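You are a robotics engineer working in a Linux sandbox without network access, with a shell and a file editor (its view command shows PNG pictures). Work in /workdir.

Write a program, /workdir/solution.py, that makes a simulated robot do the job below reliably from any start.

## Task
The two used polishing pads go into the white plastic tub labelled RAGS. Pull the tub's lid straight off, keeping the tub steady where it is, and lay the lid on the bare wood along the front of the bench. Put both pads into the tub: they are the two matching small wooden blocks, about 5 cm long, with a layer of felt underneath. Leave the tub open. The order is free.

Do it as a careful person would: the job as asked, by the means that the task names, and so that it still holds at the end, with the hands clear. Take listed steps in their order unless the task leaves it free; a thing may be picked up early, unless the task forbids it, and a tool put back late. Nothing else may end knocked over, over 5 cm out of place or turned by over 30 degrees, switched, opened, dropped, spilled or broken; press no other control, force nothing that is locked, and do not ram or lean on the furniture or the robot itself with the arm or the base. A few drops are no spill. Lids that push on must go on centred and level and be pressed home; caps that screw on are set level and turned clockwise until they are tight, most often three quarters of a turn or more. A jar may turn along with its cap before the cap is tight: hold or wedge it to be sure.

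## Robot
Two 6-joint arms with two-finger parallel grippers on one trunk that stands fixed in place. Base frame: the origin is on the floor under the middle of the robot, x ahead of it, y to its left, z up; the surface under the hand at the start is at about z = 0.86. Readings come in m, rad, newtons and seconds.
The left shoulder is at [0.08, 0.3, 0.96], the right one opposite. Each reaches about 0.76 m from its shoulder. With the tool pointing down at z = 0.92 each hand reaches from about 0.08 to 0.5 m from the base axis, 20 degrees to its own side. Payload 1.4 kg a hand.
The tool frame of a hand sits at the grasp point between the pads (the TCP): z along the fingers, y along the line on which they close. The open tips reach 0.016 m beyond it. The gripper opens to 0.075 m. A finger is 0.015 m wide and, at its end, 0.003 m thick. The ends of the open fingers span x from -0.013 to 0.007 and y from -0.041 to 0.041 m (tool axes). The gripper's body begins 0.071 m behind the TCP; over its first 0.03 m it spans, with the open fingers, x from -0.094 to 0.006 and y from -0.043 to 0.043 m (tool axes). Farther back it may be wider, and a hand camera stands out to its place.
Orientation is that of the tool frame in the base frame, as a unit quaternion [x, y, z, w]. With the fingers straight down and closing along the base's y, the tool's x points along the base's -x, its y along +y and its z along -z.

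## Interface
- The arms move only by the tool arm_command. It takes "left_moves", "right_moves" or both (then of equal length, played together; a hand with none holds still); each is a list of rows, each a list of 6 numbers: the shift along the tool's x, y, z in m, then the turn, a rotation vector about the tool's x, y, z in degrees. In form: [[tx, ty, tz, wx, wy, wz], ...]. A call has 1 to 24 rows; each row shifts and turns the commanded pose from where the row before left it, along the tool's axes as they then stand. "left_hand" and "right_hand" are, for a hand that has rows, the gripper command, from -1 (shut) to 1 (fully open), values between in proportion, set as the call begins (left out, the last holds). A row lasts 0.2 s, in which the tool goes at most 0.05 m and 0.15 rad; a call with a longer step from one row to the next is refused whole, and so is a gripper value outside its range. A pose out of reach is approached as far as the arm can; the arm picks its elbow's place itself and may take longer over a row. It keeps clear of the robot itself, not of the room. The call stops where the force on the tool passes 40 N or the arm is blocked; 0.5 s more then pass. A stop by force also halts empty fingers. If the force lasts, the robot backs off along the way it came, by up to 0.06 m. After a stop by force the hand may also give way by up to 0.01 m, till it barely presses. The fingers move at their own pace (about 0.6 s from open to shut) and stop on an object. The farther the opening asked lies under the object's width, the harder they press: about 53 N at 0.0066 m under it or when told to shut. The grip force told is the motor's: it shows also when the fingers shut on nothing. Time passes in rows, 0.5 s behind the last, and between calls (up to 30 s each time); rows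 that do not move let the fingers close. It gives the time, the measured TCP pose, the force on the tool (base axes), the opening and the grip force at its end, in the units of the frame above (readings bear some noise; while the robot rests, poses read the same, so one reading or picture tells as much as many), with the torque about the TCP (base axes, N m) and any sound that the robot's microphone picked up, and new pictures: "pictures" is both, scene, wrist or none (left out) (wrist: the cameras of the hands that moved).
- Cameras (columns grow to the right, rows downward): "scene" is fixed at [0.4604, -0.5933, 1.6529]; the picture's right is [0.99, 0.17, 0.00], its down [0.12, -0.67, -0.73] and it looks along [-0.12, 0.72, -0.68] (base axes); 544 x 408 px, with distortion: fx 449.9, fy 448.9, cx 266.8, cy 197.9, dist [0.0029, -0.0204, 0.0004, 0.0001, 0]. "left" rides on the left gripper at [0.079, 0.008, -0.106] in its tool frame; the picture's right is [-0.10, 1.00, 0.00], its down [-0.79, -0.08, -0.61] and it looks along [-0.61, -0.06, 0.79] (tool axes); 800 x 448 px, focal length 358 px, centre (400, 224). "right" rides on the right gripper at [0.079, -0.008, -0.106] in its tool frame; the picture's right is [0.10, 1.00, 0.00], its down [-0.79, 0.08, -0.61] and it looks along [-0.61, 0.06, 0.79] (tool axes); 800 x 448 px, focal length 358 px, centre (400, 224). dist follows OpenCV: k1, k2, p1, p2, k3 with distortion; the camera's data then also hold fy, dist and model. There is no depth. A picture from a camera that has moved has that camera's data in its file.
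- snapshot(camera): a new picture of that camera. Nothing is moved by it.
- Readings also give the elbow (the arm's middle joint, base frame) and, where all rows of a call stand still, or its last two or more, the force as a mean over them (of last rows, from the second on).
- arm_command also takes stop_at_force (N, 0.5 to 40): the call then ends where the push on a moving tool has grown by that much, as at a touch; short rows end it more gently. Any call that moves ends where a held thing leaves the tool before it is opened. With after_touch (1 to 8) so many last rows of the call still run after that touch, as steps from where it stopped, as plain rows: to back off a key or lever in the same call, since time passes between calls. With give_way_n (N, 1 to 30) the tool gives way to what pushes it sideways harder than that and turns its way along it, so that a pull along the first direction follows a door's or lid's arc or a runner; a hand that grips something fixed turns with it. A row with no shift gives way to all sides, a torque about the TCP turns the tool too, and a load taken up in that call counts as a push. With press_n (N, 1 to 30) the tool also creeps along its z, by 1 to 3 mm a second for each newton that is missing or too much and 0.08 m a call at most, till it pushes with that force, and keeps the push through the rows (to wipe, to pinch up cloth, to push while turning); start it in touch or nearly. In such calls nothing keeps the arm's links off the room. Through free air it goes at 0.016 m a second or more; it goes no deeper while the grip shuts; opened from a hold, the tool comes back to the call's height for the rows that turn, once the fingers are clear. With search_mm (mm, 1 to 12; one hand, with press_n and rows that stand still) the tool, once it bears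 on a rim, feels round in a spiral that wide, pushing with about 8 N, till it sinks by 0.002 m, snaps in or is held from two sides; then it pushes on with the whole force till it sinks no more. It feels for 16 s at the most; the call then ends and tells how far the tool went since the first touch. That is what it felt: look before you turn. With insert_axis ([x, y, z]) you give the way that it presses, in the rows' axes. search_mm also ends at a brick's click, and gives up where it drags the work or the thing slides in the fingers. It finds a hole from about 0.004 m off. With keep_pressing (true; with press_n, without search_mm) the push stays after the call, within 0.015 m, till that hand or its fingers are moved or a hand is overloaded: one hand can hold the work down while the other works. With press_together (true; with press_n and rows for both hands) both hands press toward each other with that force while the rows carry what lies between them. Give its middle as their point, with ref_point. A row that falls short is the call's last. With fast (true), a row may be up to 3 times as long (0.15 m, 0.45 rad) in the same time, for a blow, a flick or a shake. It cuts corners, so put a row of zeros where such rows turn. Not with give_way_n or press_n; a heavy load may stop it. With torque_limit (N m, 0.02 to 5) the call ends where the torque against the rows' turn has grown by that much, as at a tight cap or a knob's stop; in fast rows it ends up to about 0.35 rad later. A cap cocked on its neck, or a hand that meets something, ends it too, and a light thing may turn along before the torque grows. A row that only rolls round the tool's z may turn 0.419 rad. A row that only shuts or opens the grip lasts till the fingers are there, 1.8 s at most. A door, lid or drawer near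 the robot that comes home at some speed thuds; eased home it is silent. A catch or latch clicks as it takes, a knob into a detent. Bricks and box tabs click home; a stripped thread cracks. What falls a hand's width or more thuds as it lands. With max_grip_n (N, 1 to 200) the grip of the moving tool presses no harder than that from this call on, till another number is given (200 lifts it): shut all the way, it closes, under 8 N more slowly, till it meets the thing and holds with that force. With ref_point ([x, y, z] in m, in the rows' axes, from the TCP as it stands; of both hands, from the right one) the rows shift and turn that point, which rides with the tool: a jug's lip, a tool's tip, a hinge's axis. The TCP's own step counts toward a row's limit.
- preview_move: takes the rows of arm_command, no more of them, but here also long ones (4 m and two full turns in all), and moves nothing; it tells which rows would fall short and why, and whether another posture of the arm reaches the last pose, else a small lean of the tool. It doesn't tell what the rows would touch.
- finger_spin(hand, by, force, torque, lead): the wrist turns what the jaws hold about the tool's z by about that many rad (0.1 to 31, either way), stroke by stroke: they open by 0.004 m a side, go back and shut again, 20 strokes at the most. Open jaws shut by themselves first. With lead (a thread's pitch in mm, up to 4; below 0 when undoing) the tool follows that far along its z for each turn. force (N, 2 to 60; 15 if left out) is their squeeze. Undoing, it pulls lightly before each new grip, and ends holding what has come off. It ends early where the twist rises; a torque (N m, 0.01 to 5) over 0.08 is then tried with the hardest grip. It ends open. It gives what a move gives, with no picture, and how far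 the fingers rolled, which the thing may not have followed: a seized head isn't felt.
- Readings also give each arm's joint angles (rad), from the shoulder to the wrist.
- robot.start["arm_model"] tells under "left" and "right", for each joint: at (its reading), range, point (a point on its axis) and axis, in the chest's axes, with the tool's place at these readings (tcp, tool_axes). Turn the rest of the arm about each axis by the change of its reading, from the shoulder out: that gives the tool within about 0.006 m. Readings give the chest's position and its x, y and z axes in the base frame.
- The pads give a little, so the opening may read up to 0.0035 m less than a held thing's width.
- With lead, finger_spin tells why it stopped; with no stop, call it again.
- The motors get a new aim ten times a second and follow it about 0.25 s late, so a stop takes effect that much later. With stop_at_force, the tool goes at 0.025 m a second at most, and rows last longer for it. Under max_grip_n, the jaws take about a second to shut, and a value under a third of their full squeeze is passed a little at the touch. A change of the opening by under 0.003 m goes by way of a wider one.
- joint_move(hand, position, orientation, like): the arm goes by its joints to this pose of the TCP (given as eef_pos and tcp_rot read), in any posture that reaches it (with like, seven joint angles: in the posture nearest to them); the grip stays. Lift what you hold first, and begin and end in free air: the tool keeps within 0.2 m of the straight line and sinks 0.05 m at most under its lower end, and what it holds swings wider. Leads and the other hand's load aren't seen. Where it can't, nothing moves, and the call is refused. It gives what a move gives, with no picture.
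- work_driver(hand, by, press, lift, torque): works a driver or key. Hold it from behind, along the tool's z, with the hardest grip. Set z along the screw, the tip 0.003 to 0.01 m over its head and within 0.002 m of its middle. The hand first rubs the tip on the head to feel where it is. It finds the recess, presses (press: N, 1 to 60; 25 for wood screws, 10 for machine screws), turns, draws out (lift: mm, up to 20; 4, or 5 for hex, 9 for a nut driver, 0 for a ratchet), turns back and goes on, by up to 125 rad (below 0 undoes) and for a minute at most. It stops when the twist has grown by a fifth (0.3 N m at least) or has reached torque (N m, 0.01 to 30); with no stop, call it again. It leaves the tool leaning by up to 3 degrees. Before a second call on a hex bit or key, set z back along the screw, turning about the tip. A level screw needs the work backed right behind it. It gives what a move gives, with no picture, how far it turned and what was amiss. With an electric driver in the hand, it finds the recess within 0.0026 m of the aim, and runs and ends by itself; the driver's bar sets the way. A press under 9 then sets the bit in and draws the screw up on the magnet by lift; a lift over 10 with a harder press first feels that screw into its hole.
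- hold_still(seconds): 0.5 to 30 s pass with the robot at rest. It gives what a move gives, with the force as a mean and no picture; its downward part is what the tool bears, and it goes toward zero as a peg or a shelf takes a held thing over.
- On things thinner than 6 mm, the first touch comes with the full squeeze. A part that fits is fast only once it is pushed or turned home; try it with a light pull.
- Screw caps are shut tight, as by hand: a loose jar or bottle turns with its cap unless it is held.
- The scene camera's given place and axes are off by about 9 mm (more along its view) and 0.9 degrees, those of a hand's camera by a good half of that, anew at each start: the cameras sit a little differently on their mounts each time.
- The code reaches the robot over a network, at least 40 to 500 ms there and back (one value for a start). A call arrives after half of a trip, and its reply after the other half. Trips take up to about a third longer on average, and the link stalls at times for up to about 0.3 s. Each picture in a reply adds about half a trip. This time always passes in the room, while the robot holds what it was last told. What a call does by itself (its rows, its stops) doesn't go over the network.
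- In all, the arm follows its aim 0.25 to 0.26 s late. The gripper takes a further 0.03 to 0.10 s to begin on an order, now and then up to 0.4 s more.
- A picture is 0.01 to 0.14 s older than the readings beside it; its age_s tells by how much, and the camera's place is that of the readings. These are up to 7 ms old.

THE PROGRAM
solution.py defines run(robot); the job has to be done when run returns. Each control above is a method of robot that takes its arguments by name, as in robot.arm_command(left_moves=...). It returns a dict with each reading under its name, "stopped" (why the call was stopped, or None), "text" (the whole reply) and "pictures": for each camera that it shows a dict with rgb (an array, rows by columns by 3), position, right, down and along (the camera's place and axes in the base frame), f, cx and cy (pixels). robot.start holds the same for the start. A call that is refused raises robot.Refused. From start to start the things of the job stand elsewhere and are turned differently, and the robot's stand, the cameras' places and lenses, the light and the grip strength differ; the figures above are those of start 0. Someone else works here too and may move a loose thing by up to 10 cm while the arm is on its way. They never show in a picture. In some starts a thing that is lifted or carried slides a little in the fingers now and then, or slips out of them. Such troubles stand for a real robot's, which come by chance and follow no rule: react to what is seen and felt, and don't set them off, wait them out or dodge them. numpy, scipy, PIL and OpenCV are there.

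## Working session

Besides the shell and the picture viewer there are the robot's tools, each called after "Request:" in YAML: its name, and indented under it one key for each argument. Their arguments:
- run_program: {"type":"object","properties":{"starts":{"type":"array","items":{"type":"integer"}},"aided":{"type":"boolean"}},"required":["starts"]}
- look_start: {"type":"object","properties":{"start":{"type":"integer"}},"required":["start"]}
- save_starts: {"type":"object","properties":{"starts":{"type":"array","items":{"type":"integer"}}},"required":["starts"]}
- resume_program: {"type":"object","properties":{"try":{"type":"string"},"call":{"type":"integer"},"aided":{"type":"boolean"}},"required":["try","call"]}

Start 0 reads:
t: 0.0
left_eef_pos: [0.3968, 0.2992, 0.8867]
left_tcp_rot: [0.005, 1.0, 0.002, 0.0]
left_wrist_force: [-0.6, -1.1, -0.3]
left_torque: [0.0, -0.03, 0.01]
left_gripper_width: 0.0749
left_grip_force: 0.1
left_joint angles: [0.005, 0.464, 0.0, 1.623, 1.054, 1.574, -0.005]
left_elbow: [0.1981, 0.2991, 1.1958]
right_eef_pos: [0.3947, -0.2996, 0.8858]
right_tcp_rot: [-0.004, 1.0, -0.003, -0.004]
right_wrist_force: [-0.8, 0.4, 0.5]
right_torque: [-0.02, 0.0, 0.01]
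right_gripper_width: 0.0749
right_grip_force: 0.1
right_joint angles: [0.005, 0.466, 0.0, 1.628, 1.058, 1.578, -0.005]
right_elbow: [0.1991, -0.2991, 1.1959]
chest position: [0.0001, 0.0001, 0.9599]
chest axes: [[1.0, 0.0, 0.0], [0.0, 1.0, 0.0], [0.0, 0.0, 1.0]]
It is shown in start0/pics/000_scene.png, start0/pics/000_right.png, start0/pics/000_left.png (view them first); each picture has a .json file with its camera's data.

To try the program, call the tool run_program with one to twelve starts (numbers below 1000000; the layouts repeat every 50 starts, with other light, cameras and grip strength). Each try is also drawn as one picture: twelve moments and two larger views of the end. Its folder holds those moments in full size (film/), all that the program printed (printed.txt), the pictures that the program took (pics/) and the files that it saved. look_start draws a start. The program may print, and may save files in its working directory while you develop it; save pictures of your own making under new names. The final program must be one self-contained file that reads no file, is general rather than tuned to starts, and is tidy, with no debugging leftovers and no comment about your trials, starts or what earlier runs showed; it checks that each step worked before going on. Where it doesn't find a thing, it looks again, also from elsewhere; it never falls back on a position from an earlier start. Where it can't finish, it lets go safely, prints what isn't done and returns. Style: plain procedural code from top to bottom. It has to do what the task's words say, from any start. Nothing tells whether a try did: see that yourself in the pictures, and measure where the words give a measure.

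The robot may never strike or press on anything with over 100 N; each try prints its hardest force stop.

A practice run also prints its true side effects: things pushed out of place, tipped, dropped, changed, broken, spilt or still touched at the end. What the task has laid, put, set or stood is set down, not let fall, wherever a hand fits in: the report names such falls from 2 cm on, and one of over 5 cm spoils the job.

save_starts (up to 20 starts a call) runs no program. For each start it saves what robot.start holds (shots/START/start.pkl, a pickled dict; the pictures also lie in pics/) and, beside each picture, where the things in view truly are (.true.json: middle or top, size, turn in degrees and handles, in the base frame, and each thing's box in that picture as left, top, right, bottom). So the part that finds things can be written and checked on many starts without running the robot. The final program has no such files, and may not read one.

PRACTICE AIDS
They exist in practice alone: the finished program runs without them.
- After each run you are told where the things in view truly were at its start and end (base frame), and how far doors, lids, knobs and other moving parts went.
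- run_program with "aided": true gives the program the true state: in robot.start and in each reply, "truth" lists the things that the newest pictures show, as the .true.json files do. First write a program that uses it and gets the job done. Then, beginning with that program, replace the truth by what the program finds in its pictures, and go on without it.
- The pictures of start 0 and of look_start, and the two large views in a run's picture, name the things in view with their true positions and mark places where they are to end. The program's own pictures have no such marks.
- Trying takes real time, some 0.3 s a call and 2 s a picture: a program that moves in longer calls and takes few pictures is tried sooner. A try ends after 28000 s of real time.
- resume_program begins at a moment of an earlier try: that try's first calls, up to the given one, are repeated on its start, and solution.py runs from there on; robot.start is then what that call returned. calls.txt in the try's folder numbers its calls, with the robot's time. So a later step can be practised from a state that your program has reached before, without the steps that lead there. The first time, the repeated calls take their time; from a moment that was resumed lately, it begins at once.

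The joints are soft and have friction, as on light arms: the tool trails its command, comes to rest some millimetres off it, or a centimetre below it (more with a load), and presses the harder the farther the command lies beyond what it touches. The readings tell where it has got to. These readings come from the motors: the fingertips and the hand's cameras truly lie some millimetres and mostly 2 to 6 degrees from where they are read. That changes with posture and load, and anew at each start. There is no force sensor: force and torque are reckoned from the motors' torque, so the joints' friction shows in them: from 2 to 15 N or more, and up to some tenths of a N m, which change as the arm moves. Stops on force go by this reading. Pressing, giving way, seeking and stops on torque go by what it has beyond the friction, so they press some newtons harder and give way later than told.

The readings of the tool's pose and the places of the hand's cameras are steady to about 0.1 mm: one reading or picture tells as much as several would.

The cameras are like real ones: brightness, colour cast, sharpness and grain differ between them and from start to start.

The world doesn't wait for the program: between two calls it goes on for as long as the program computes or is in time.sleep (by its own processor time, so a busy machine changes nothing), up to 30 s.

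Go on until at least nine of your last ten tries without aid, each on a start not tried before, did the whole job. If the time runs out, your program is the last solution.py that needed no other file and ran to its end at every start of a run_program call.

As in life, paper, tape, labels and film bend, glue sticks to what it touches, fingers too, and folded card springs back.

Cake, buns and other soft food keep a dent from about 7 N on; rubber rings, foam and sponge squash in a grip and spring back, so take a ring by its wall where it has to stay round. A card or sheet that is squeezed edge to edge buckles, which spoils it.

```bash
cd /workdir; ls -laR . | head -50; cat start0/pics/*.json; nproc; python3 -V; pip list 2>/dev/null
```

```text
.:
total 16
drwxr-xr-x  4 agent agent 4096 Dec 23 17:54 .
drwxr-xr-x 22 root  root  4096 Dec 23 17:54 ..
drwxr-xr-x  2 agent agent 4096 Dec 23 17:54 pics
drwxr-xr-x  3 agent agent 4096 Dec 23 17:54 start0

./pics:
total 8
drwxr-xr-x 2 agent agent 4096 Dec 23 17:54 .
drwxr-xr-x 4 agent agent 4096 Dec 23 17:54 ..

./start0:
total 12
drwxr-xr-x 3 agent agent 4096 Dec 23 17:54 .
drwxr-xr-x 4 agent agent 4096 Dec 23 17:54 ..
drwxr-xr-x 2 agent agent 4096 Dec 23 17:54 pics

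./start0/pics:
total 976
drwxr-xr-x 2 agent agent   4096 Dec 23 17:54 .
drwxr-xr-x 3 agent agent   4096 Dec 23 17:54 ..
-rw-r--r-- 1 agent agent    197 Jan  1  1970 000_left.json
-rw-r--r-- 1 agent agent 321216 Jan  1  1970 000_left.png
-rw-r--r-- 1 agent agent    199 Jan  1  1970 000_right.json
-rw-r--r-- 1 agent agent 347915 Jan  1  1970 000_right.png
-rw-r--r-- 1 agent agent    276 Jan  1  1970 000_scene.json
-rw-r--r-- 1 agent agent 306288 Jan  1  1970 000_scene.png
{"position": [0.3175, 0.3078, 0.993], "right": [0.1077, 0.9942, 0.0046], "down": [0.7863, -0.088, 0.6116], "along": [0.6085, -0.0622, -0.7912], "f": 357.9, "cx": 400.0, "cy": 224.0, "age_s": 0.128}{"position": [0.3167, -0.3075, 0.9929], "right": [-0.1066, 0.9943, -0.0037], "down": [0.792, 0.0871, 0.6043], "along": [0.6012, 0.0614, -0.7967], "f": 357.9, "cx": 400.0, "cy": 224.0, "age_s": 0.121}{"position": [0.4604, -0.5933, 1.6529], "right": [0.9856, 0.1691, 0.0], "down": [0.1156, -0.6735, -0.7301], "along": [-0.1235, 0.7196, -0.6834], "f": 449.9, "cx": 266.8, "cy": 197.9, "fy": 448.9, "dist": [0.0029, -0.0204, 0.0004, 0.0001, 0], "model": "radial", "age_s": 0.121}2
Python 3.13.15
```

View /workdir/start0/pics/000_scene.png

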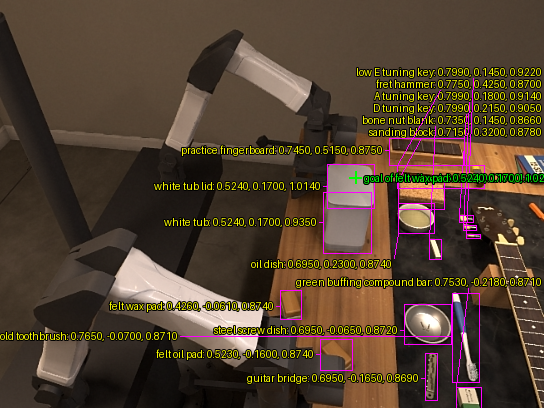

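View /workdir/start0/pics/000_right.png

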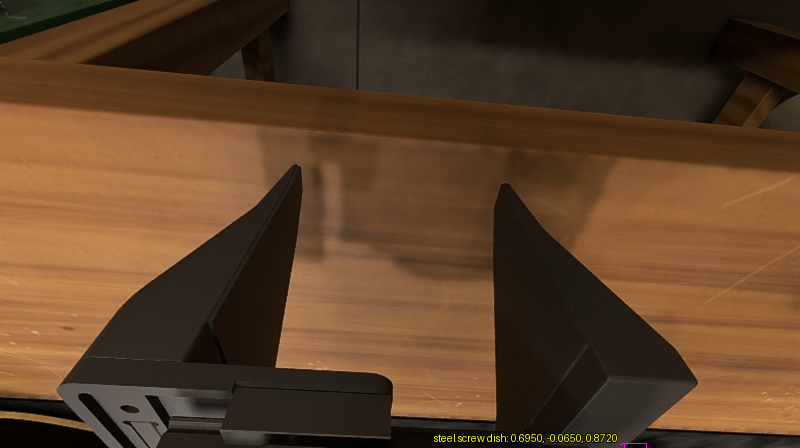

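View /workdir/start0/pics/000_left.png

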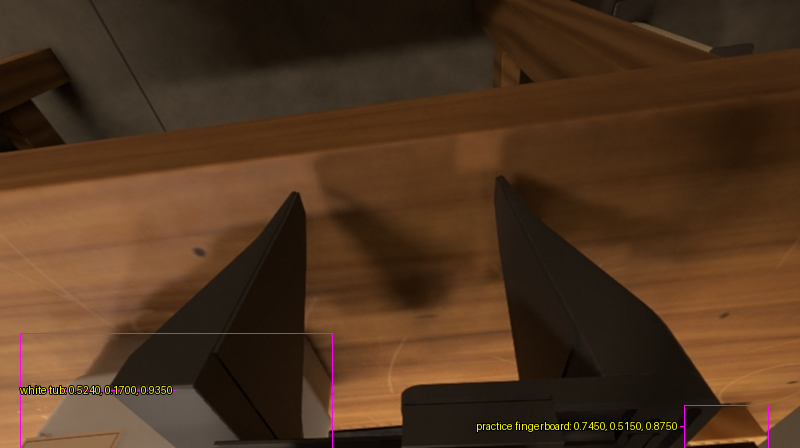

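Request:
save_starts:
  starts: [0,1,2,3,4,5,6,7,8,9,10,11,12,13,14,15,16,17,18,19]

```text
shots/0: start.pkl, pics/000_scene.true.json, pics/000_right.true.json, pics/000_left.true.json
shots/1: start.pkl, pics/000_scene.true.json, pics/000_right.true.json, pics/000_left.true.json
shots/2: start.pkl, pics/000_scene.true.json, pics/000_right.true.json, pics/000_left.true.json
shots/3: start.pkl, pics/000_scene.true.json, pics/000_right.true.json, pics/000_left.true.json
shots/4: start.pkl, pics/000_scene.true.json, pics/000_right.true.json, pics/000_left.true.json
shots/5: start.pkl, pics/000_scene.true.json, pics/000_right.true.json, pics/000_left.true.json
shots/6: start.pkl, pics/000_scene.true.json, pics/000_right.true.json, pics/000_left.true.json
shots/7: start.pkl, pics/000_scene.true.json, pics/000_right.true.json, pics/000_left.true.json
shots/8: start.pkl, pics/000_scene.true.json, pics/000_right.true.json, pics/000_left.true.json
shots/9: start.pkl, pics/000_scene.true.json, pics/000_right.true.json, pics/000_left.true.json
shots/10: start.pkl, pics/000_scene.true.json, pics/000_right.true.json, pics/000_left.true.json
shots/11: start.pkl, pics/000_scene.true.json, pics/000_right.true.json, pics/000_left.true.json
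shots/12: start.pkl, pics/000_scene.true.json, pics/000_right.true.json, pics/000_left.true.json
shots/13: start.pkl, pics/000_scene.true.json, pics/000_right.true.json, pics/000_left.true.json
shots/14: start.pkl, pics/000_scene.true.json, pics/000_right.true.json, pics/000_left.true.json
shots/15: start.pkl, pics/000_scene.true.json, pics/000_right.true.json, pics/000_left.true.json
shots/16: start.pkl, pics/000_scene.true.json, pics/000_right.true.json, pics/000_left.true.json
shots/17: start.pkl, pics/000_scene.true.json, pics/000_right.true.json, pics/000_left.true.json
shots/18: start.pkl, pics/000_scene.true.json, pics/000_right.true.json, pics/000_left.true.json
shots/19: start.pkl, pics/000_scene.true.json, pics/000_right.true.json, pics/000_left.true.json
```

```bash
cd /workdir; ls -R shots | head -30; cat shots/0/pics/*scene*.true.json; python3 -c "
import pickle
d=pickle.load(open('shots/0/start.pkl','rb'))
for k,v in d.items():
    if k!='pictures': print(k, v)
for k,v in d['pictures'].items(): print(k, {a:b for a,b in v.items() if a!='rgb'})
"
```

```text
shots:
0
1
10
11
12
13
14
15
16
17
18
19
2
3
4
5
6
7
8
9

shots/0:
pics
start.pkl

shots/0/pics:
000_left.json
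000_left.png
000_left.true.json
{"time_s": 0.0, "things": [{"name": "white tub", "centre": [0.524, 0.17, 0.935], "size": [0.128, 0.094, 0.15], "yaw": -88.0, "tilt": 0, "foot_top_z": [0.86, 1.01], "box": [323, 192, 371, 253]}, {"name": "felt oil pad", "centre": [0.523, -0.16, 0.874], "size": [0.052, 0.032, 0.028], "yaw": 135.0, "tilt": 0, "foot_top_z": [0.86, 0.888], "box": [320, 339, 352, 370]}, {"name": "felt wax pad", "centre": [0.426, -0.061, 0.874], "size": [0.052, 0.032, 0.028], "yaw": 110.0, "tilt": 0, "foot_top_z": [0.86, 0.888], "box": [280, 290, 301, 319]}, {"name": "white tub lid", "centre": [0.524, 0.17, 1.014], "size": [0.136, 0.1, 0.007], "yaw": -88.0, "tilt": 0, "foot_top_z": [1.01, 1.017], "box": [327, 164, 374, 208]}, {"name": "oil dish", "centre": [0.695, 0.23, 0.874], "size": [0.086, 0.086, 0.022], "yaw": -90.0, "tilt": 0, "foot_top_z": [0.863, 0.885], "box": [398, 203, 434, 233]}, {"name": "sanding block", "centre": [0.715, 0.32, 0.878], "size": [0.11, 0.062, 0.03], "yaw": -2.0, "tilt": 0, "foot_top_z": [0.863, 0.893], "box": [398, 180, 444, 209]}, {"name": "guitar bridge", "centre": [0.695, -0.165, 0.869], "size": [0.013, 0.09, 0.013], "yaw": -10.0, "tilt": 0, "foot_top_z": [0.863, 0.876], "box": [425, 353, 437, 400]}, {"name": "green buffing compound bar", "centre": [0.753, -0.218, 0.871], "size": [0.064, 0.029, 0.016], "yaw": -84.0, "tilt": 0, "foot_top_z": [0.863, 0.879], "box": [456, 387, 481, 411]}, {"name": "bone nut blank", "centre": [0.735, 0.145, 0.866], "size": [0.054, 0.011, 0.007], "yaw": -82.0, "tilt": 0, "foot_top_z": [0.863, 0.87], "box": [429, 239, 441, 259]}, {"name": "steel screw dish", "centre": [0.695, -0.065, 0.872], "size": [0.088, 0.088, 0.018], "yaw": -90.0, "tilt": 0, "foot_top_z": [0.863, 0.881], "box": [404, 304, 451, 344]},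 {"name": "practice fingerboard", "centre": [0.745, 0.515, 0.875], "size": [0.07, 0.2, 0.031], "yaw": -90.0, "tilt": 0, "foot_top_z": [0.86, 0.891], "box": [389, 138, 464, 165]}, {"name": "D tuning key", "centre": [0.799, 0.215, 0.905], "handles": [[0.797, 0.215, 0.905]], "moves": "turns", "axis": [-1.0, 0.0, 0.0], "pivot": [0.817, 0.215, 0.906], "now": -0.0, "shut_open": [0.0, 360.0], "box": [459, 215, 473, 222]}, {"name": "A tuning key", "centre": [0.799, 0.18, 0.914], "handles": [[0.797, 0.18, 0.914]], "moves": "turns", "axis": [-1.0, 0.0, 0.0], "pivot": [0.817, 0.18, 0.914], "now": -0.0, "shut_open": [0.0, 360.0], "box": [463, 225, 476, 230]}, {"name": "fret hammer", "centre": [0.775, 0.425, 0.87], "size": [0.22, 0.076, 0.021], "yaw": 0.0, "tilt": 0, "foot_top_z": [0.859, 0.881], "box": [397, 165, 484, 188]}, {"name": "low E tuning key", "centre": [0.799, 0.145, 0.922], "handles": [[0.797, 0.145, 0.922]], "moves": "turns", "axis": [-1.0, 0.0, 0.0], "pivot": [0.817, 0.145, 0.922], "now": -0.0, "shut_open": [0.0, 360.0], "box": [466, 234, 480, 238]}, {"name": "old toothbrush", "centre": [0.765, -0.07, 0.871], "size": [0.19, 0.015, 0.017], "yaw": -88.0, "tilt": 0, "foot_top_z": [0.863, 0.88], "handles": [[0.764, -0.032, 0.867]], "box": [452, 293, 479, 382]}]}stopped None
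text t: 0.0
left_eef_pos: [0.3968, 0.2992, 0.8867]
left_tcp_rot: [0.005, 1.0, 0.002, 0.0]
left_wrist_force: [-0.6, -1.1, -0.3]
left_torque: [0.0, -0.03, 0.01]
left_gripper_width: 0.0749
left_grip_force: 0.1
left_joint angles: [0.005, 0.464, 0.0, 1.623, 1.054, 1.574, -0.005]
left_elbow: [0.1981, 0.2991, 1.1958]
right_eef_pos: [0.3947, -0.2996, 0.8858]
right_tcp_rot: [-0.004, 1.0, -0.003, -0.004]
right_wrist_force: [-0.8, 0.4, 0.5]
right_torque: [-0.02, 0.0, 0.01]
right_gripper_width: 0.0749
right_grip_force: 0.1
right_joint angles: [0.005, 0.466, 0.0, 1.628, 1.058, 1.578, -0.005]
right_elbow: [0.1991, -0.2991, 1.1959]
chest position: [0.0001, 0.0001, 0.9599]
chest axes: [[1.0, 0.0, 0.0], [0.0, 1.0, 0.0], [0.0, 0.0, 1.0]]
t 0.0
left_eef_pos [0.3968, 0.2992, 0.8867]
left_tcp_rot [0.005, 1.0, 0.002, 0.0]
left_wrist_force [-0.6, -1.1, -0.3]
left_torque [0.0, -0.03, 0.01]
left_gripper_width 0.0749
left_grip_force 0.1
left_joint angles [0.005, 0.464, 0.0, 1.623, 1.054, 1.574, -0.005]
left_elbow [0.1981, 0.2991, 1.1958]
right_eef_pos [0.3947, -0.2996, 0.8858]
right_tcp_rot [-0.004, 1.0, -0.003, -0.004]
right_wrist_force [-0.8, 0.4, 0.5]
right_torque [-0.02, 0.0, 0.01]
right_gripper_width 0.0749
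right_grip_force 0.1
right_joint angles [0.005, 0.466, 0.0, 1.628, 1.058, 1.578, -0.005]
right_elbow [0.1991, -0.2991, 1.1959]
chest position [0.0001, 0.0001, 0.9599]
chest axes [[1.0, 0.0, 0.0], [0.0, 1.0, 0.0], [0.0, 0.0, 1.0]]
arm_model {'left': {'at': [0.00489, 0.46426, 0.0, 1.62351, 1.05418, 1.57376, -0.00559], 'range': [[-2.58309, 3.01942], [-1.53589, 2.05949], [0.0, 0.0], [0.03491, 3.05433], [-1.53589, 1.53589], [0.03491, 3.10669], [-2.05949, 2.05949]], 'point': [[0.06, 0.3, -0.0409], [0.08, 0.2999, 0.0], [0.08, 0.2999, 0.0], [0.1982, 0.2993, 0.236], [0.4409, 0.2981, 0.1671], [0.4803, 0.2979, 0.0931], [0.4408, 0.2982, 0.0578]], 'axis': [[0.0, 0.0, -1.0], [0.0049, 1.0, 0.0], [0.0, 0.0, 0.0], [0.0049, 1.0, 0.0], [0.0049, 1.0, 0.0], [1.0, -0.0049, -0.0003], [0.0003, -0.0029, 1.0]], 'slides': [False, False, False, False, False, False, False], 'tcp': [0.3968, 0.2991, -0.0732], 'tool_axes': [[-0.9999, 0.0104, 0.0004], [0.0104, 0.9999, 0.0029], [-0.0003, 0.0029, -1.0]]}, 'right': {'at': [0.00436, 0.46548, 0.0, 1.62752, 1.05802, 1.57708, -0.00454], 'range': [[-2.58309, 3.01942], [-1.53589, 2.05949], [0.0, 0.0], [0.03491, 3.05433], [-1.53589, 1.53589], [0.03491, 3.10669], [-2.05949, 2.05949]], 'point': [[0.06, -0.3, -0.0409], [0.08, -0.2999, 0.0], [0.08, -0.2999, 0.0], [0.1985, -0.2994, 0.2359], [0.4408, -0.2983, 0.1657], [0.4796, -0.2982, 0.0913], [0.4397, -0.2986, 0.0564]], 'axis': [[0.0, 0.0, 1.0], [-0.0044, 1.0, 0.0], [0.0, 0.0, 0.0], [-0.0044, 1.0, 0.0], [-0.0044, 1.0, 0.0], [-0.9999, -0.0044, 0.0096], [-0.0095, -0.0064, -0.9999]], 'slides': [False, False, False, False, False, False, False], 'tcp': [0.3945, -0.2998, -0.0742], 'tool_axes': [[-0.9999, -0.0089, 0.0096], [-0.009, 0.9999, -0.0063], [-0.0095, -0.0064, -0.9999]]}}
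scene {'position': array([ 0.4604, -0.5933,  1.6529]), 'right': array([0.9856, 0.1691, 0.    ]), 'down': array([ 0.1156, -0.6735, -0.7301]), 'along': array([-0.1235,  0.7196, -0.6834]), 'f': 449.9, 'cx': 266.8, 'cy': 197.9, 'fy': 448.9, 'dist': array([ 0.0029, -0.0204,  0.0004,  0.0001,  0.    ]), 'model': 'radial', 'age_s': 0.121}
right {'position': array([ 0.3167, -0.3075,  0.9929]), 'right': array([-0.1066,  0.9943, -0.0037]), 'down': array([0.792 , 0.0871, 0.6043]), 'along': array([ 0.6012,  0.0614, -0.7967]), 'f': 357.9, 'cx': 400.0, 'cy': 224.0, 'age_s': 0.121}
left {'position': array([0.3175, 0.3078, 0.993 ]), 'right': array([0.1077, 0.9942, 0.0046]), 'down': array([ 0.7863, -0.088 ,  0.6116]), 'along': array([ 0.6085, -0.0622, -0.7912]), 'f': 357.9, 'cx': 400.0, 'cy': 224.0, 'age_s': 0.128}
```

Request:
save_starts:
  starts: [20,21,22,23,24,25,26,27,28,29]

```text
shots/20: start.pkl, pics/000_scene.true.json, pics/000_right.true.json, pics/000_left.true.json
shots/21: start.pkl, pics/000_scene.true.json, pics/000_right.true.json, pics/000_left.true.json
shots/22: start.pkl, pics/000_scene.true.json, pics/000_right.true.json, pics/000_left.true.json
shots/23: start.pkl, pics/000_scene.true.json, pics/000_right.true.json, pics/000_left.true.json
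shots/24: start.pkl, pics/000_scene.true.json, pics/000_right.true.json, pics/000_left.true.json
shots/25: start.pkl, pics/000_scene.true.json, pics/000_right.true.json, pics/000_left.true.json
shots/26: start.pkl, pics/000_scene.true.json, pics/000_right.true.json, pics/000_left.true.json
shots/27: start.pkl, pics/000_scene.true.json, pics/000_right.true.json, pics/000_left.true.json
shots/28: start.pkl, pics/000_scene.true.json, pics/000_right.true.json, pics/000_left.true.json
shots/29: start.pkl, pics/000_scene.true.json, pics/000_right.true.json, pics/000_left.true.json
```

```bash
cd /workdir; cat > tab.py <<'E'
import json,pickle,glob,os
for s in sorted(int(x) for x in os.listdir('shots')):
    T={}
    for c in ['scene','left','right']:
        for t in json.load(open(f'shots/{s}/pics/000_{c}.true.json'))['things']: T.setdefault(t['name'],t)
    d=pickle.load(open(f'shots/{s}/start.pkl','rb'))
    o=f'{s:2d} '
    for n in ['white tub','white tub lid','felt oil pad','felt wax pad']:
        t=T.get(n)
        o+= f"{t['centre']} {t['yaw']} {t['size'] if n!='felt wax pad' else ''}| " if t else 'none |'
    print(o, d['pictures']['scene']['position'], T.get('oil dish',{}).get('centre'))
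E
python3 tab.py
python3 -c "
from PIL import Image
W=Image.new('RGB',(544*3,408*4))
for i in range(12):
    W.paste(Image.open(f'shots/{i}/pics/000_scene.png'),(544*(i%3),408*(i//3)))
W.save('m0.png')
"
```

```text
 0 [0.524, 0.17, 0.935] -88.0 [0.128, 0.094, 0.15]| [0.524, 0.17, 1.014] -88.0 [0.136, 0.1, 0.007]| [0.523, -0.16, 0.874] 135.0 [0.052, 0.032, 0.028]| [0.426, -0.061, 0.874] 110.0 |  [ 0.4604 -0.5933  1.6529] [0.695, 0.23, 0.874]
 1 [0.504, 0.07, 0.935] -154.0 [0.128, 0.094, 0.15]| [0.504, 0.07, 1.014] -154.0 [0.136, 0.1, 0.007]| [0.55, -0.181, 0.874] -114.0 [0.052, 0.032, 0.028]| [0.471, -0.132, 0.874] 111.0 |  [0.1179 0.3957 1.7545] [0.695, 0.23, 0.874]
 2 [0.565, 0.066, 0.935] 94.0 [0.128, 0.094, 0.15]| [0.565, 0.066, 1.014] 94.0 [0.136, 0.1, 0.007]| [0.597, -0.25, 0.874] -179.0 [0.052, 0.032, 0.028]| [0.414, -0.122, 0.874] -165.0 |  [0.2689 0.4826 1.8024] [0.695, 0.13, 0.874]
 3 [0.549, 0.024, 0.935] -73.0 [0.128, 0.094, 0.15]| [0.549, 0.024, 1.014] -73.0 [0.136, 0.1, 0.007]| [0.604, -0.259, 0.874] -95.0 [0.052, 0.032, 0.028]| [0.521, -0.281, 0.874] 28.0 |  [0.203  0.5728 1.6606] [0.695, 0.18, 0.874]
 4 [0.532, 0.184, 0.935] 119.0 [0.128, 0.094, 0.15]| [0.532, 0.184, 1.014] 119.0 [0.136, 0.1, 0.007]| [0.561, -0.25, 0.874] 160.0 [0.052, 0.032, 0.028]| [0.434, -0.09, 0.874] -7.0 |  [ 0.9566 -0.1203  1.72  ] [0.695, 0.18, 0.874]
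 5 [0.474, 0.119, 0.935] 94.0 [0.128, 0.094, 0.15]| [0.474, 0.119, 1.014] 94.0 [0.136, 0.1, 0.007]| [0.468, -0.272, 0.874] -156.0 [0.052, 0.032, 0.028]| [0.38, -0.024, 0.874] 99.0 |  [0.1525 0.5361 1.7322] [0.645, 0.18, 0.874]
 6 [0.546, -0.062, 0.935] 10.0 [0.128, 0.094, 0.15]| [0.546, -0.062, 1.014] 10.0 [0.136, 0.1, 0.007]| [0.52, -0.186, 0.874] -160.0 [0.052, 0.032, 0.028]| [0.413, -0.148, 0.874] 69.0 |  [ 0.8439 -0.5346  1.5218] [0.695, 0.13, 0.874]
 7 [0.546, 0.117, 0.935] -87.0 [0.128, 0.094, 0.15]| [0.546, 0.117, 1.014] -87.0 [0.136, 0.1, 0.007]| [0.556, -0.212, 0.874] -128.0 [0.052, 0.032, 0.028]| [0.402, -0.102, 0.874] -49.0 |  [0.4975 0.4583 1.7807] [0.695, 0.18, 0.874]
 8 [0.539, 0.138, 0.935] -141.0 [0.128, 0.094, 0.15]| [0.539, 0.138, 1.014] -141.0 [0.136, 0.1, 0.007]| [0.551, -0.169, 0.874] -137.0 [0.052, 0.032, 0.028]| [0.477, -0.147, 0.874] 161.0 |  [ 0.7281 -0.4755  1.6941] [0.695, 0.23, 0.874]
 9 [0.539, 0.089, 0.935] 58.0 [0.128, 0.094, 0.15]| [0.539, 0.089, 1.014] 58.0 [0.136, 0.1, 0.007]| [0.578, -0.123, 0.874] -178.0 [0.052, 0.032, 0.028]| [0.42, -0.066, 0.874] -54.0 |  [ 0.0791 -0.3771  1.7514] [0.695, 0.13, 0.874]
10 [0.527, 0.224, 0.935] 104.0 [0.128, 0.094, 0.15]| [0.527, 0.224, 1.014] 104.0 [0.136, 0.1, 0.007]| [0.604, -0.078, 0.874] -100.0 [0.052, 0.032, 0.028]| [0.524, -0.118, 0.874] -126.0 |  [0.1845 0.5748 1.653 ] [0.695, 0.28, 0.874]
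11 [0.479, 0.171, 0.935] 177.0 [0.128, 0.094, 0.15]| [0.479, 0.171, 1.014] 177.0 [0.136, 0.1, 0.007]| [0.483, -0.108, 0.874] -80.0 [0.052, 0.032, 0.028]| [0.484, -0.21, 0.874] 122.0 |  [1.0411 0.238  1.5247] None
12 [0.546, 0.145, 0.935] 150.0 [0.128, 0.094, 0.15]| [0.546, 0.145, 1.014] 150.0 [0.136, 0.1, 0.007]| [0.58, -0.135, 0.874] 87.0 [0.052, 0.032, 0.028]| [0.473, -0.099, 0.874] 90.0 |  [ 0.7633 -0.3568  1.7519] [0.695, 0.23, 0.874]
13 [0.54, 0.072, 0.935] -164.0 [0.128, 0.094, 0.15]| [0.54, 0.072, 1.014] -164.0 [0.136, 0.1, 0.007]| [0.586, -0.053, 0.874] -115.0 [0.052, 0.032, 0.028]| [0.45, -0.045, 0.874] 23.0 |  [ 0.8344 -0.2028  1.7643] [0.695, 0.23, 0.874]
14 [0.609, 0.063, 0.935] -11.0 [0.128, 0.094, 0.15]| [0.609, 0.063, 1.014] -11.0 [0.136, 0.1, 0.007]| [0.685, -0.065, 0.874] -164.0 [0.052, 0.032, 0.028]| [0.549, -0.109, 0.874] -127.0 |  [ 0.5855 -0.6207  1.6501] [0.795, 0.28, 0.874]
15 [0.452, -0.003, 0.935] -33.0 [0.128, 0.094, 0.15]| [0.452, -0.003, 1.014] -33.0 [0.136, 0.1, 0.007]| [0.422, -0.263, 0.874] 90.0 [0.052, 0.032, 0.028]| [0.414, -0.135, 0.874] 145.0 |  [ 0.5569 -0.5861  1.6312] [0.645, 0.18, 0.874]
16 [0.485, 0.048, 0.935] -18.0 [0.128, 0.094, 0.15]| [0.485, 0.048, 1.014] -18.0 [0.136, 0.1, 0.007]| [0.545, -0.129, 0.874] -75.0 [0.052, 0.032, 0.028]| [0.412, -0.102, 0.874] -20.0 |  [-0.0064  0.4793  1.6445] [0.645, 0.18, 0.874]
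17 [0.461, 0.195, 0.935] 167.0 [0.128, 0.094, 0.15]| [0.461, 0.195, 1.014] 167.0 [0.136, 0.1, 0.007]| [0.475, -0.159, 0.874] 134.0 [0.052, 0.032, 0.028]| [0.528, -0.037, 0.874] 98.0 |  [ 0.9079 -0.4863  1.5031] [0.645, 0.23, 0.874]
18 [0.497, 0.088, 0.935] -120.0 [0.128, 0.094, 0.15]| [0.497, 0.088, 1.014] -120.0 [0.136, 0.1, 0.007]| [0.482, -0.079, 0.874] 43.0 [0.052, 0.032, 0.028]| [0.379, -0.277, 0.874] -97.0 |  [ 0.8432 -0.1672  1.736 ] [0.645, 0.18, 0.874]
19 [0.528, -0.015, 0.935] -163.0 [0.128, 0.094, 0.15]| [0.528, -0.015, 1.014] -163.0 [0.136, 0.1, 0.007]| [0.577, -0.125, 0.874] 85.0 [0.052, 0.032, 0.028]| [0.421, -0.131, 0.874] -103.0 |  [0.8686 0.1816 1.7341] None
20 [0.542, 0.087, 0.935] -109.0 [0.128, 0.094, 0.15]| [0.542, 0.087, 1.014] -109.0 [0.136, 0.1, 0.007]| [0.58, -0.065, 0.874] -12.0 [0.052, 0.032, 0.028]| [0.457, -0.178, 0.874] 122.0 |  [0.0207 0.454  1.6558] [0.695, 0.28, 0.874]
21 [0.487, -0.035, 0.935] -140.0 [0.128, 0.094, 0.15]| [0.487, -0.035, 1.014] -140.0 [0.136, 0.1, 0.007]| [0.472, -0.2, 0.874] -175.0 [0.052, 0.032, 0.028]| [0.537, -0.166, 0.874] 92.0 |  [1.0007 0.0591 1.6459] None
22 [0.529, 0.268, 0.935] 162.0 [0.128, 0.094, 0.15]| [0.529, 0.268, 1.014] 162.0 [0.136, 0.1, 0.007]| [0.552, 0.041, 0.874] -160.0 [0.052, 0.032, 0.028]| [0.589, -0.046, 0.874] 55.0 |  [0.2799 0.5264 1.7356] [0.695, 0.28, 0.874]
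23 [0.491, 0.05, 0.935] -115.0 [0.128, 0.094, 0.15]| [0.491, 0.05, 1.014] -115.0 [0.136, 0.1, 0.007]| [0.498, -0.124, 0.874] 135.0 [0.052, 0.032, 0.028]| [0.415, -0.104, 0.874] -162.0 |  [ 0.9096 -0.2567  1.6483] [0.645, 0.23, 0.874]
24 [0.525, 0.17, 0.935] -139.0 [0.128, 0.094, 0.15]| [0.525, 0.17, 1.014] -139.0 [0.136, 0.1, 0.007]| [0.58, -0.203, 0.874] 86.0 [0.052, 0.032, 0.028]| [0.469, -0.132, 0.874] 104.0 |  [0.8962 0.5215 1.5005] None
25 [0.484, 0.003, 0.935] 99.0 [0.128, 0.094, 0.15]| [0.484, 0.003, 1.014] 99.0 [0.136, 0.1, 0.007]| [0.447, -0.129, 0.874] 134.0 [0.052, 0.032, 0.028]| [0.531, -0.267, 0.874] 53.0 |  [0.2719 0.6479 1.6406] [0.645, 0.13, 0.874]
26 [0.507, 0.127, 0.935] -62.0 [0.128, 0.094, 0.15]| [0.507, 0.127, 1.014] -62.0 [0.136, 0.1, 0.007]| [0.569, -0.152, 0.874] 164.0 [0.052, 0.032, 0.028]| [0.433, -0.142, 0.874] -105.0 |  [ 0.8716 -0.3348  1.6651] [0.695, 0.28, 0.874]
27 [0.564, 0.064, 0.935] -101.0 [0.128, 0.094, 0.15]| [0.564, 0.064, 1.014] -101.0 [0.136, 0.1, 0.007]| [0.523, -0.092, 0.874] 165.0 [0.052, 0.032, 0.028]| [0.591, -0.125, 0.874] 82.0 |  [1.1306 0.0949 1.5414] None
28 [0.526, 0.101, 0.935] 10.0 [0.128, 0.094, 0.15]| [0.526, 0.101, 1.014] 10.0 [0.136, 0.1, 0.007]| [0.516, -0.067, 0.874] 119.0 [0.052, 0.032, 0.028]| [0.413, -0.082, 0.874] 34.0 |  [ 0.214  -0.554   1.6797] [0.695, 0.18, 0.874]
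29 [0.513, 0.145, 0.935] 93.0 [0.128, 0.094, 0.15]| [0.513, 0.145, 1.014] 93.0 [0.136, 0.1, 0.007]| [0.406, -0.235, 0.874] 159.0 [0.052, 0.032, 0.028]| [0.443, -0.111, 0.874] -76.0 |  [0.9395 0.3262 1.5777] None
```

View /workdir/m0.png

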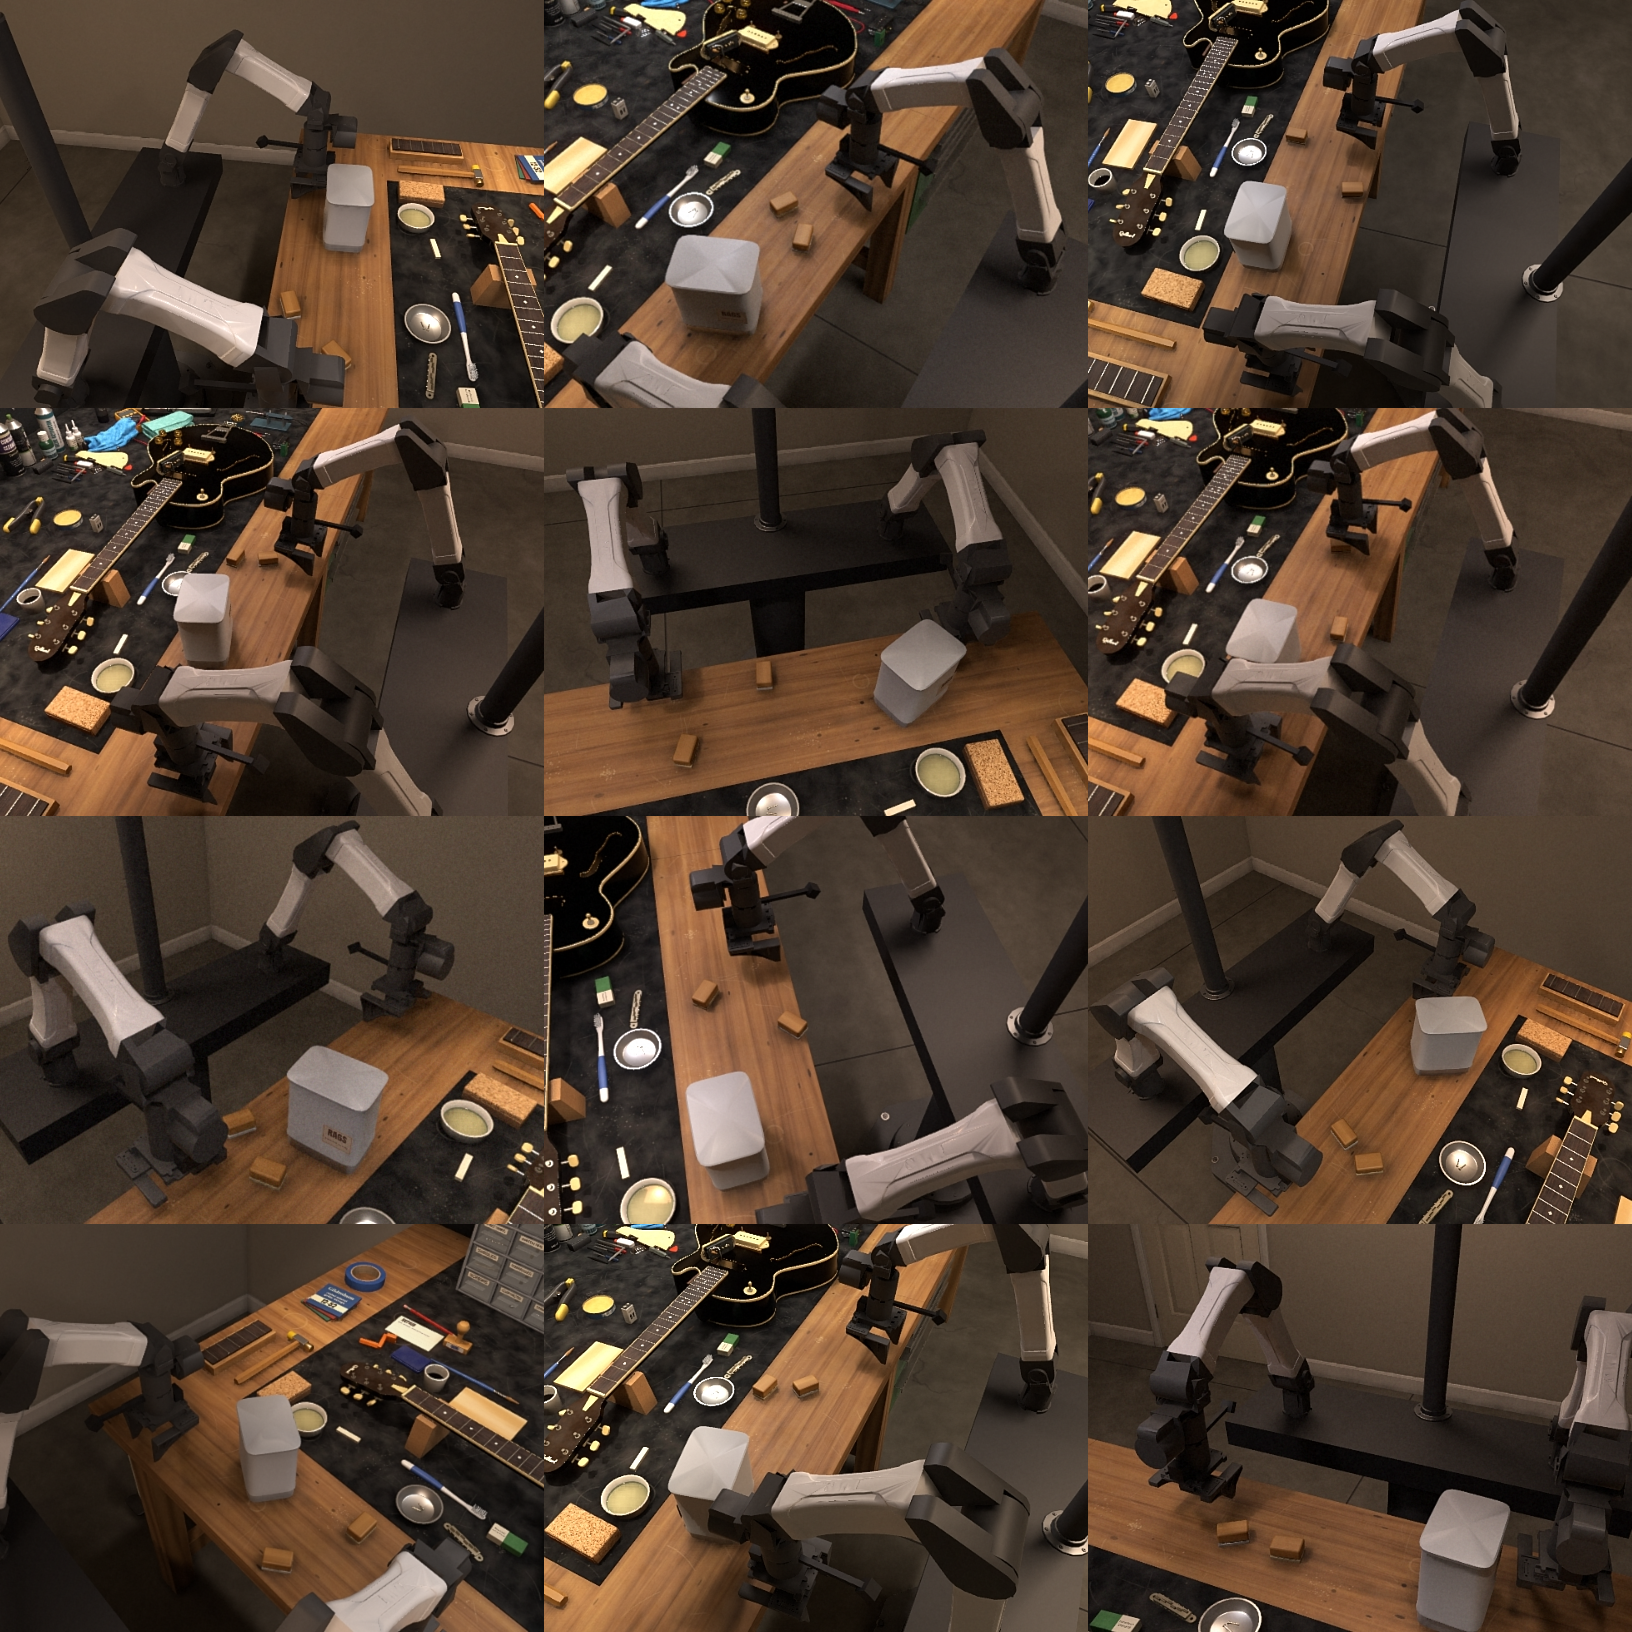

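```bash
cd /workdir; python3 -c "
from PIL import Image
import json
W=Image.new('RGB',(400*4,480*3))
for k,i in enumerate([1,4,6,8,11,17,24,27,29,21,19,23]):
    T={t['name']:t for t in json.load(open(f'shots/{i}/pics/000_scene.true.json'))['things']}
    a=T['white tub']['box'];b=T['white tub lid']['box']
    cx=(min(a[0],b[0])+max(a[2],b[2]))/2;cy=(min(a[1],b[1])+max(a[3],b[3]))/2
    im=Image.open(f'shots/{i}/pics/000_scene.png').crop((cx-67,cy-80,cx+66,cy+80)).resize((400,480),Image.BICUBIC)
    W.paste(im,(400*(k%4),480*(k//4)))
W.save('m1.png')
"; cat shots/6/pics/000_left.true.json
```

```text
{"time_s": 0.0, "things": [{"name": "white tub", "centre": [0.546, -0.062, 0.935], "size": [0.128, 0.094, 0.15], "yaw": 10.0, "tilt": 0, "foot_top_z": [0.86, 1.01], "box": [0, 391, 66, 448]}, {"name": "felt oil pad", "centre": [0.52, -0.186, 0.874], "size": [0.052, 0.032, 0.028], "yaw": -160.0, "tilt": 0, "foot_top_z": [0.86, 0.888]}, {"name": "felt wax pad", "centre": [0.413, -0.148, 0.874], "size": [0.052, 0.032, 0.028], "yaw": 69.0, "tilt": 0, "foot_top_z": [0.86, 0.888]}, {"name": "white tub lid", "centre": [0.546, -0.062, 1.014], "size": [0.136, 0.1, 0.007], "yaw": 10.0, "tilt": 0, "foot_top_z": [1.01, 1.017]}, {"name": "second new fret", "centre": [0.701, 0.415, 0.894], "moves": "slides", "axis": [0.0, 0.0, -1.0], "now": 0.0, "shut_open": [0.0, 0.002]}, {"name": "sanding block", "centre": [0.715, 0.22, 0.878], "size": [0.11, 0.062, 0.03], "yaw": -2.0, "tilt": 0, "foot_top_z": [0.863, 0.893]}, {"name": "steel screw dish", "centre": [0.695, -0.165, 0.872], "size": [0.088, 0.088, 0.018], "yaw": -90.0, "tilt": 0, "foot_top_z": [0.863, 0.881]}, {"name": "oil dish", "centre": [0.695, 0.13, 0.874], "size": [0.086, 0.086, 0.022], "yaw": -90.0, "tilt": 0, "foot_top_z": [0.863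, 0.885]}, {"name": "practice fingerboard", "centre": [0.745, 0.415, 0.875], "size": [0.07, 0.2, 0.031], "yaw": -90.0, "tilt": 0, "foot_top_z": [0.86, 0.891]}, {"name": "fret hammer", "centre": [0.775, 0.325, 0.87], "size": [0.22, 0.076, 0.021], "yaw": 0.0, "tilt": 0, "foot_top_z": [0.859, 0.881]}, {"name": "bone nut blank", "centre": [0.735, 0.045, 0.866], "size": [0.054, 0.011, 0.007], "yaw": -82.0, "tilt": 0, "foot_top_z": [0.863, 0.87]}, {"name": "D tuning key", "centre": [0.799, 0.115, 0.905], "handles": [[0.797, 0.115, 0.905]], "moves": "turns", "axis": [-1.0, 0.0, 0.0], "pivot": [0.817, 0.115, 0.906], "now": -0.0, "shut_open": [0.0, 360.0]}]}
```

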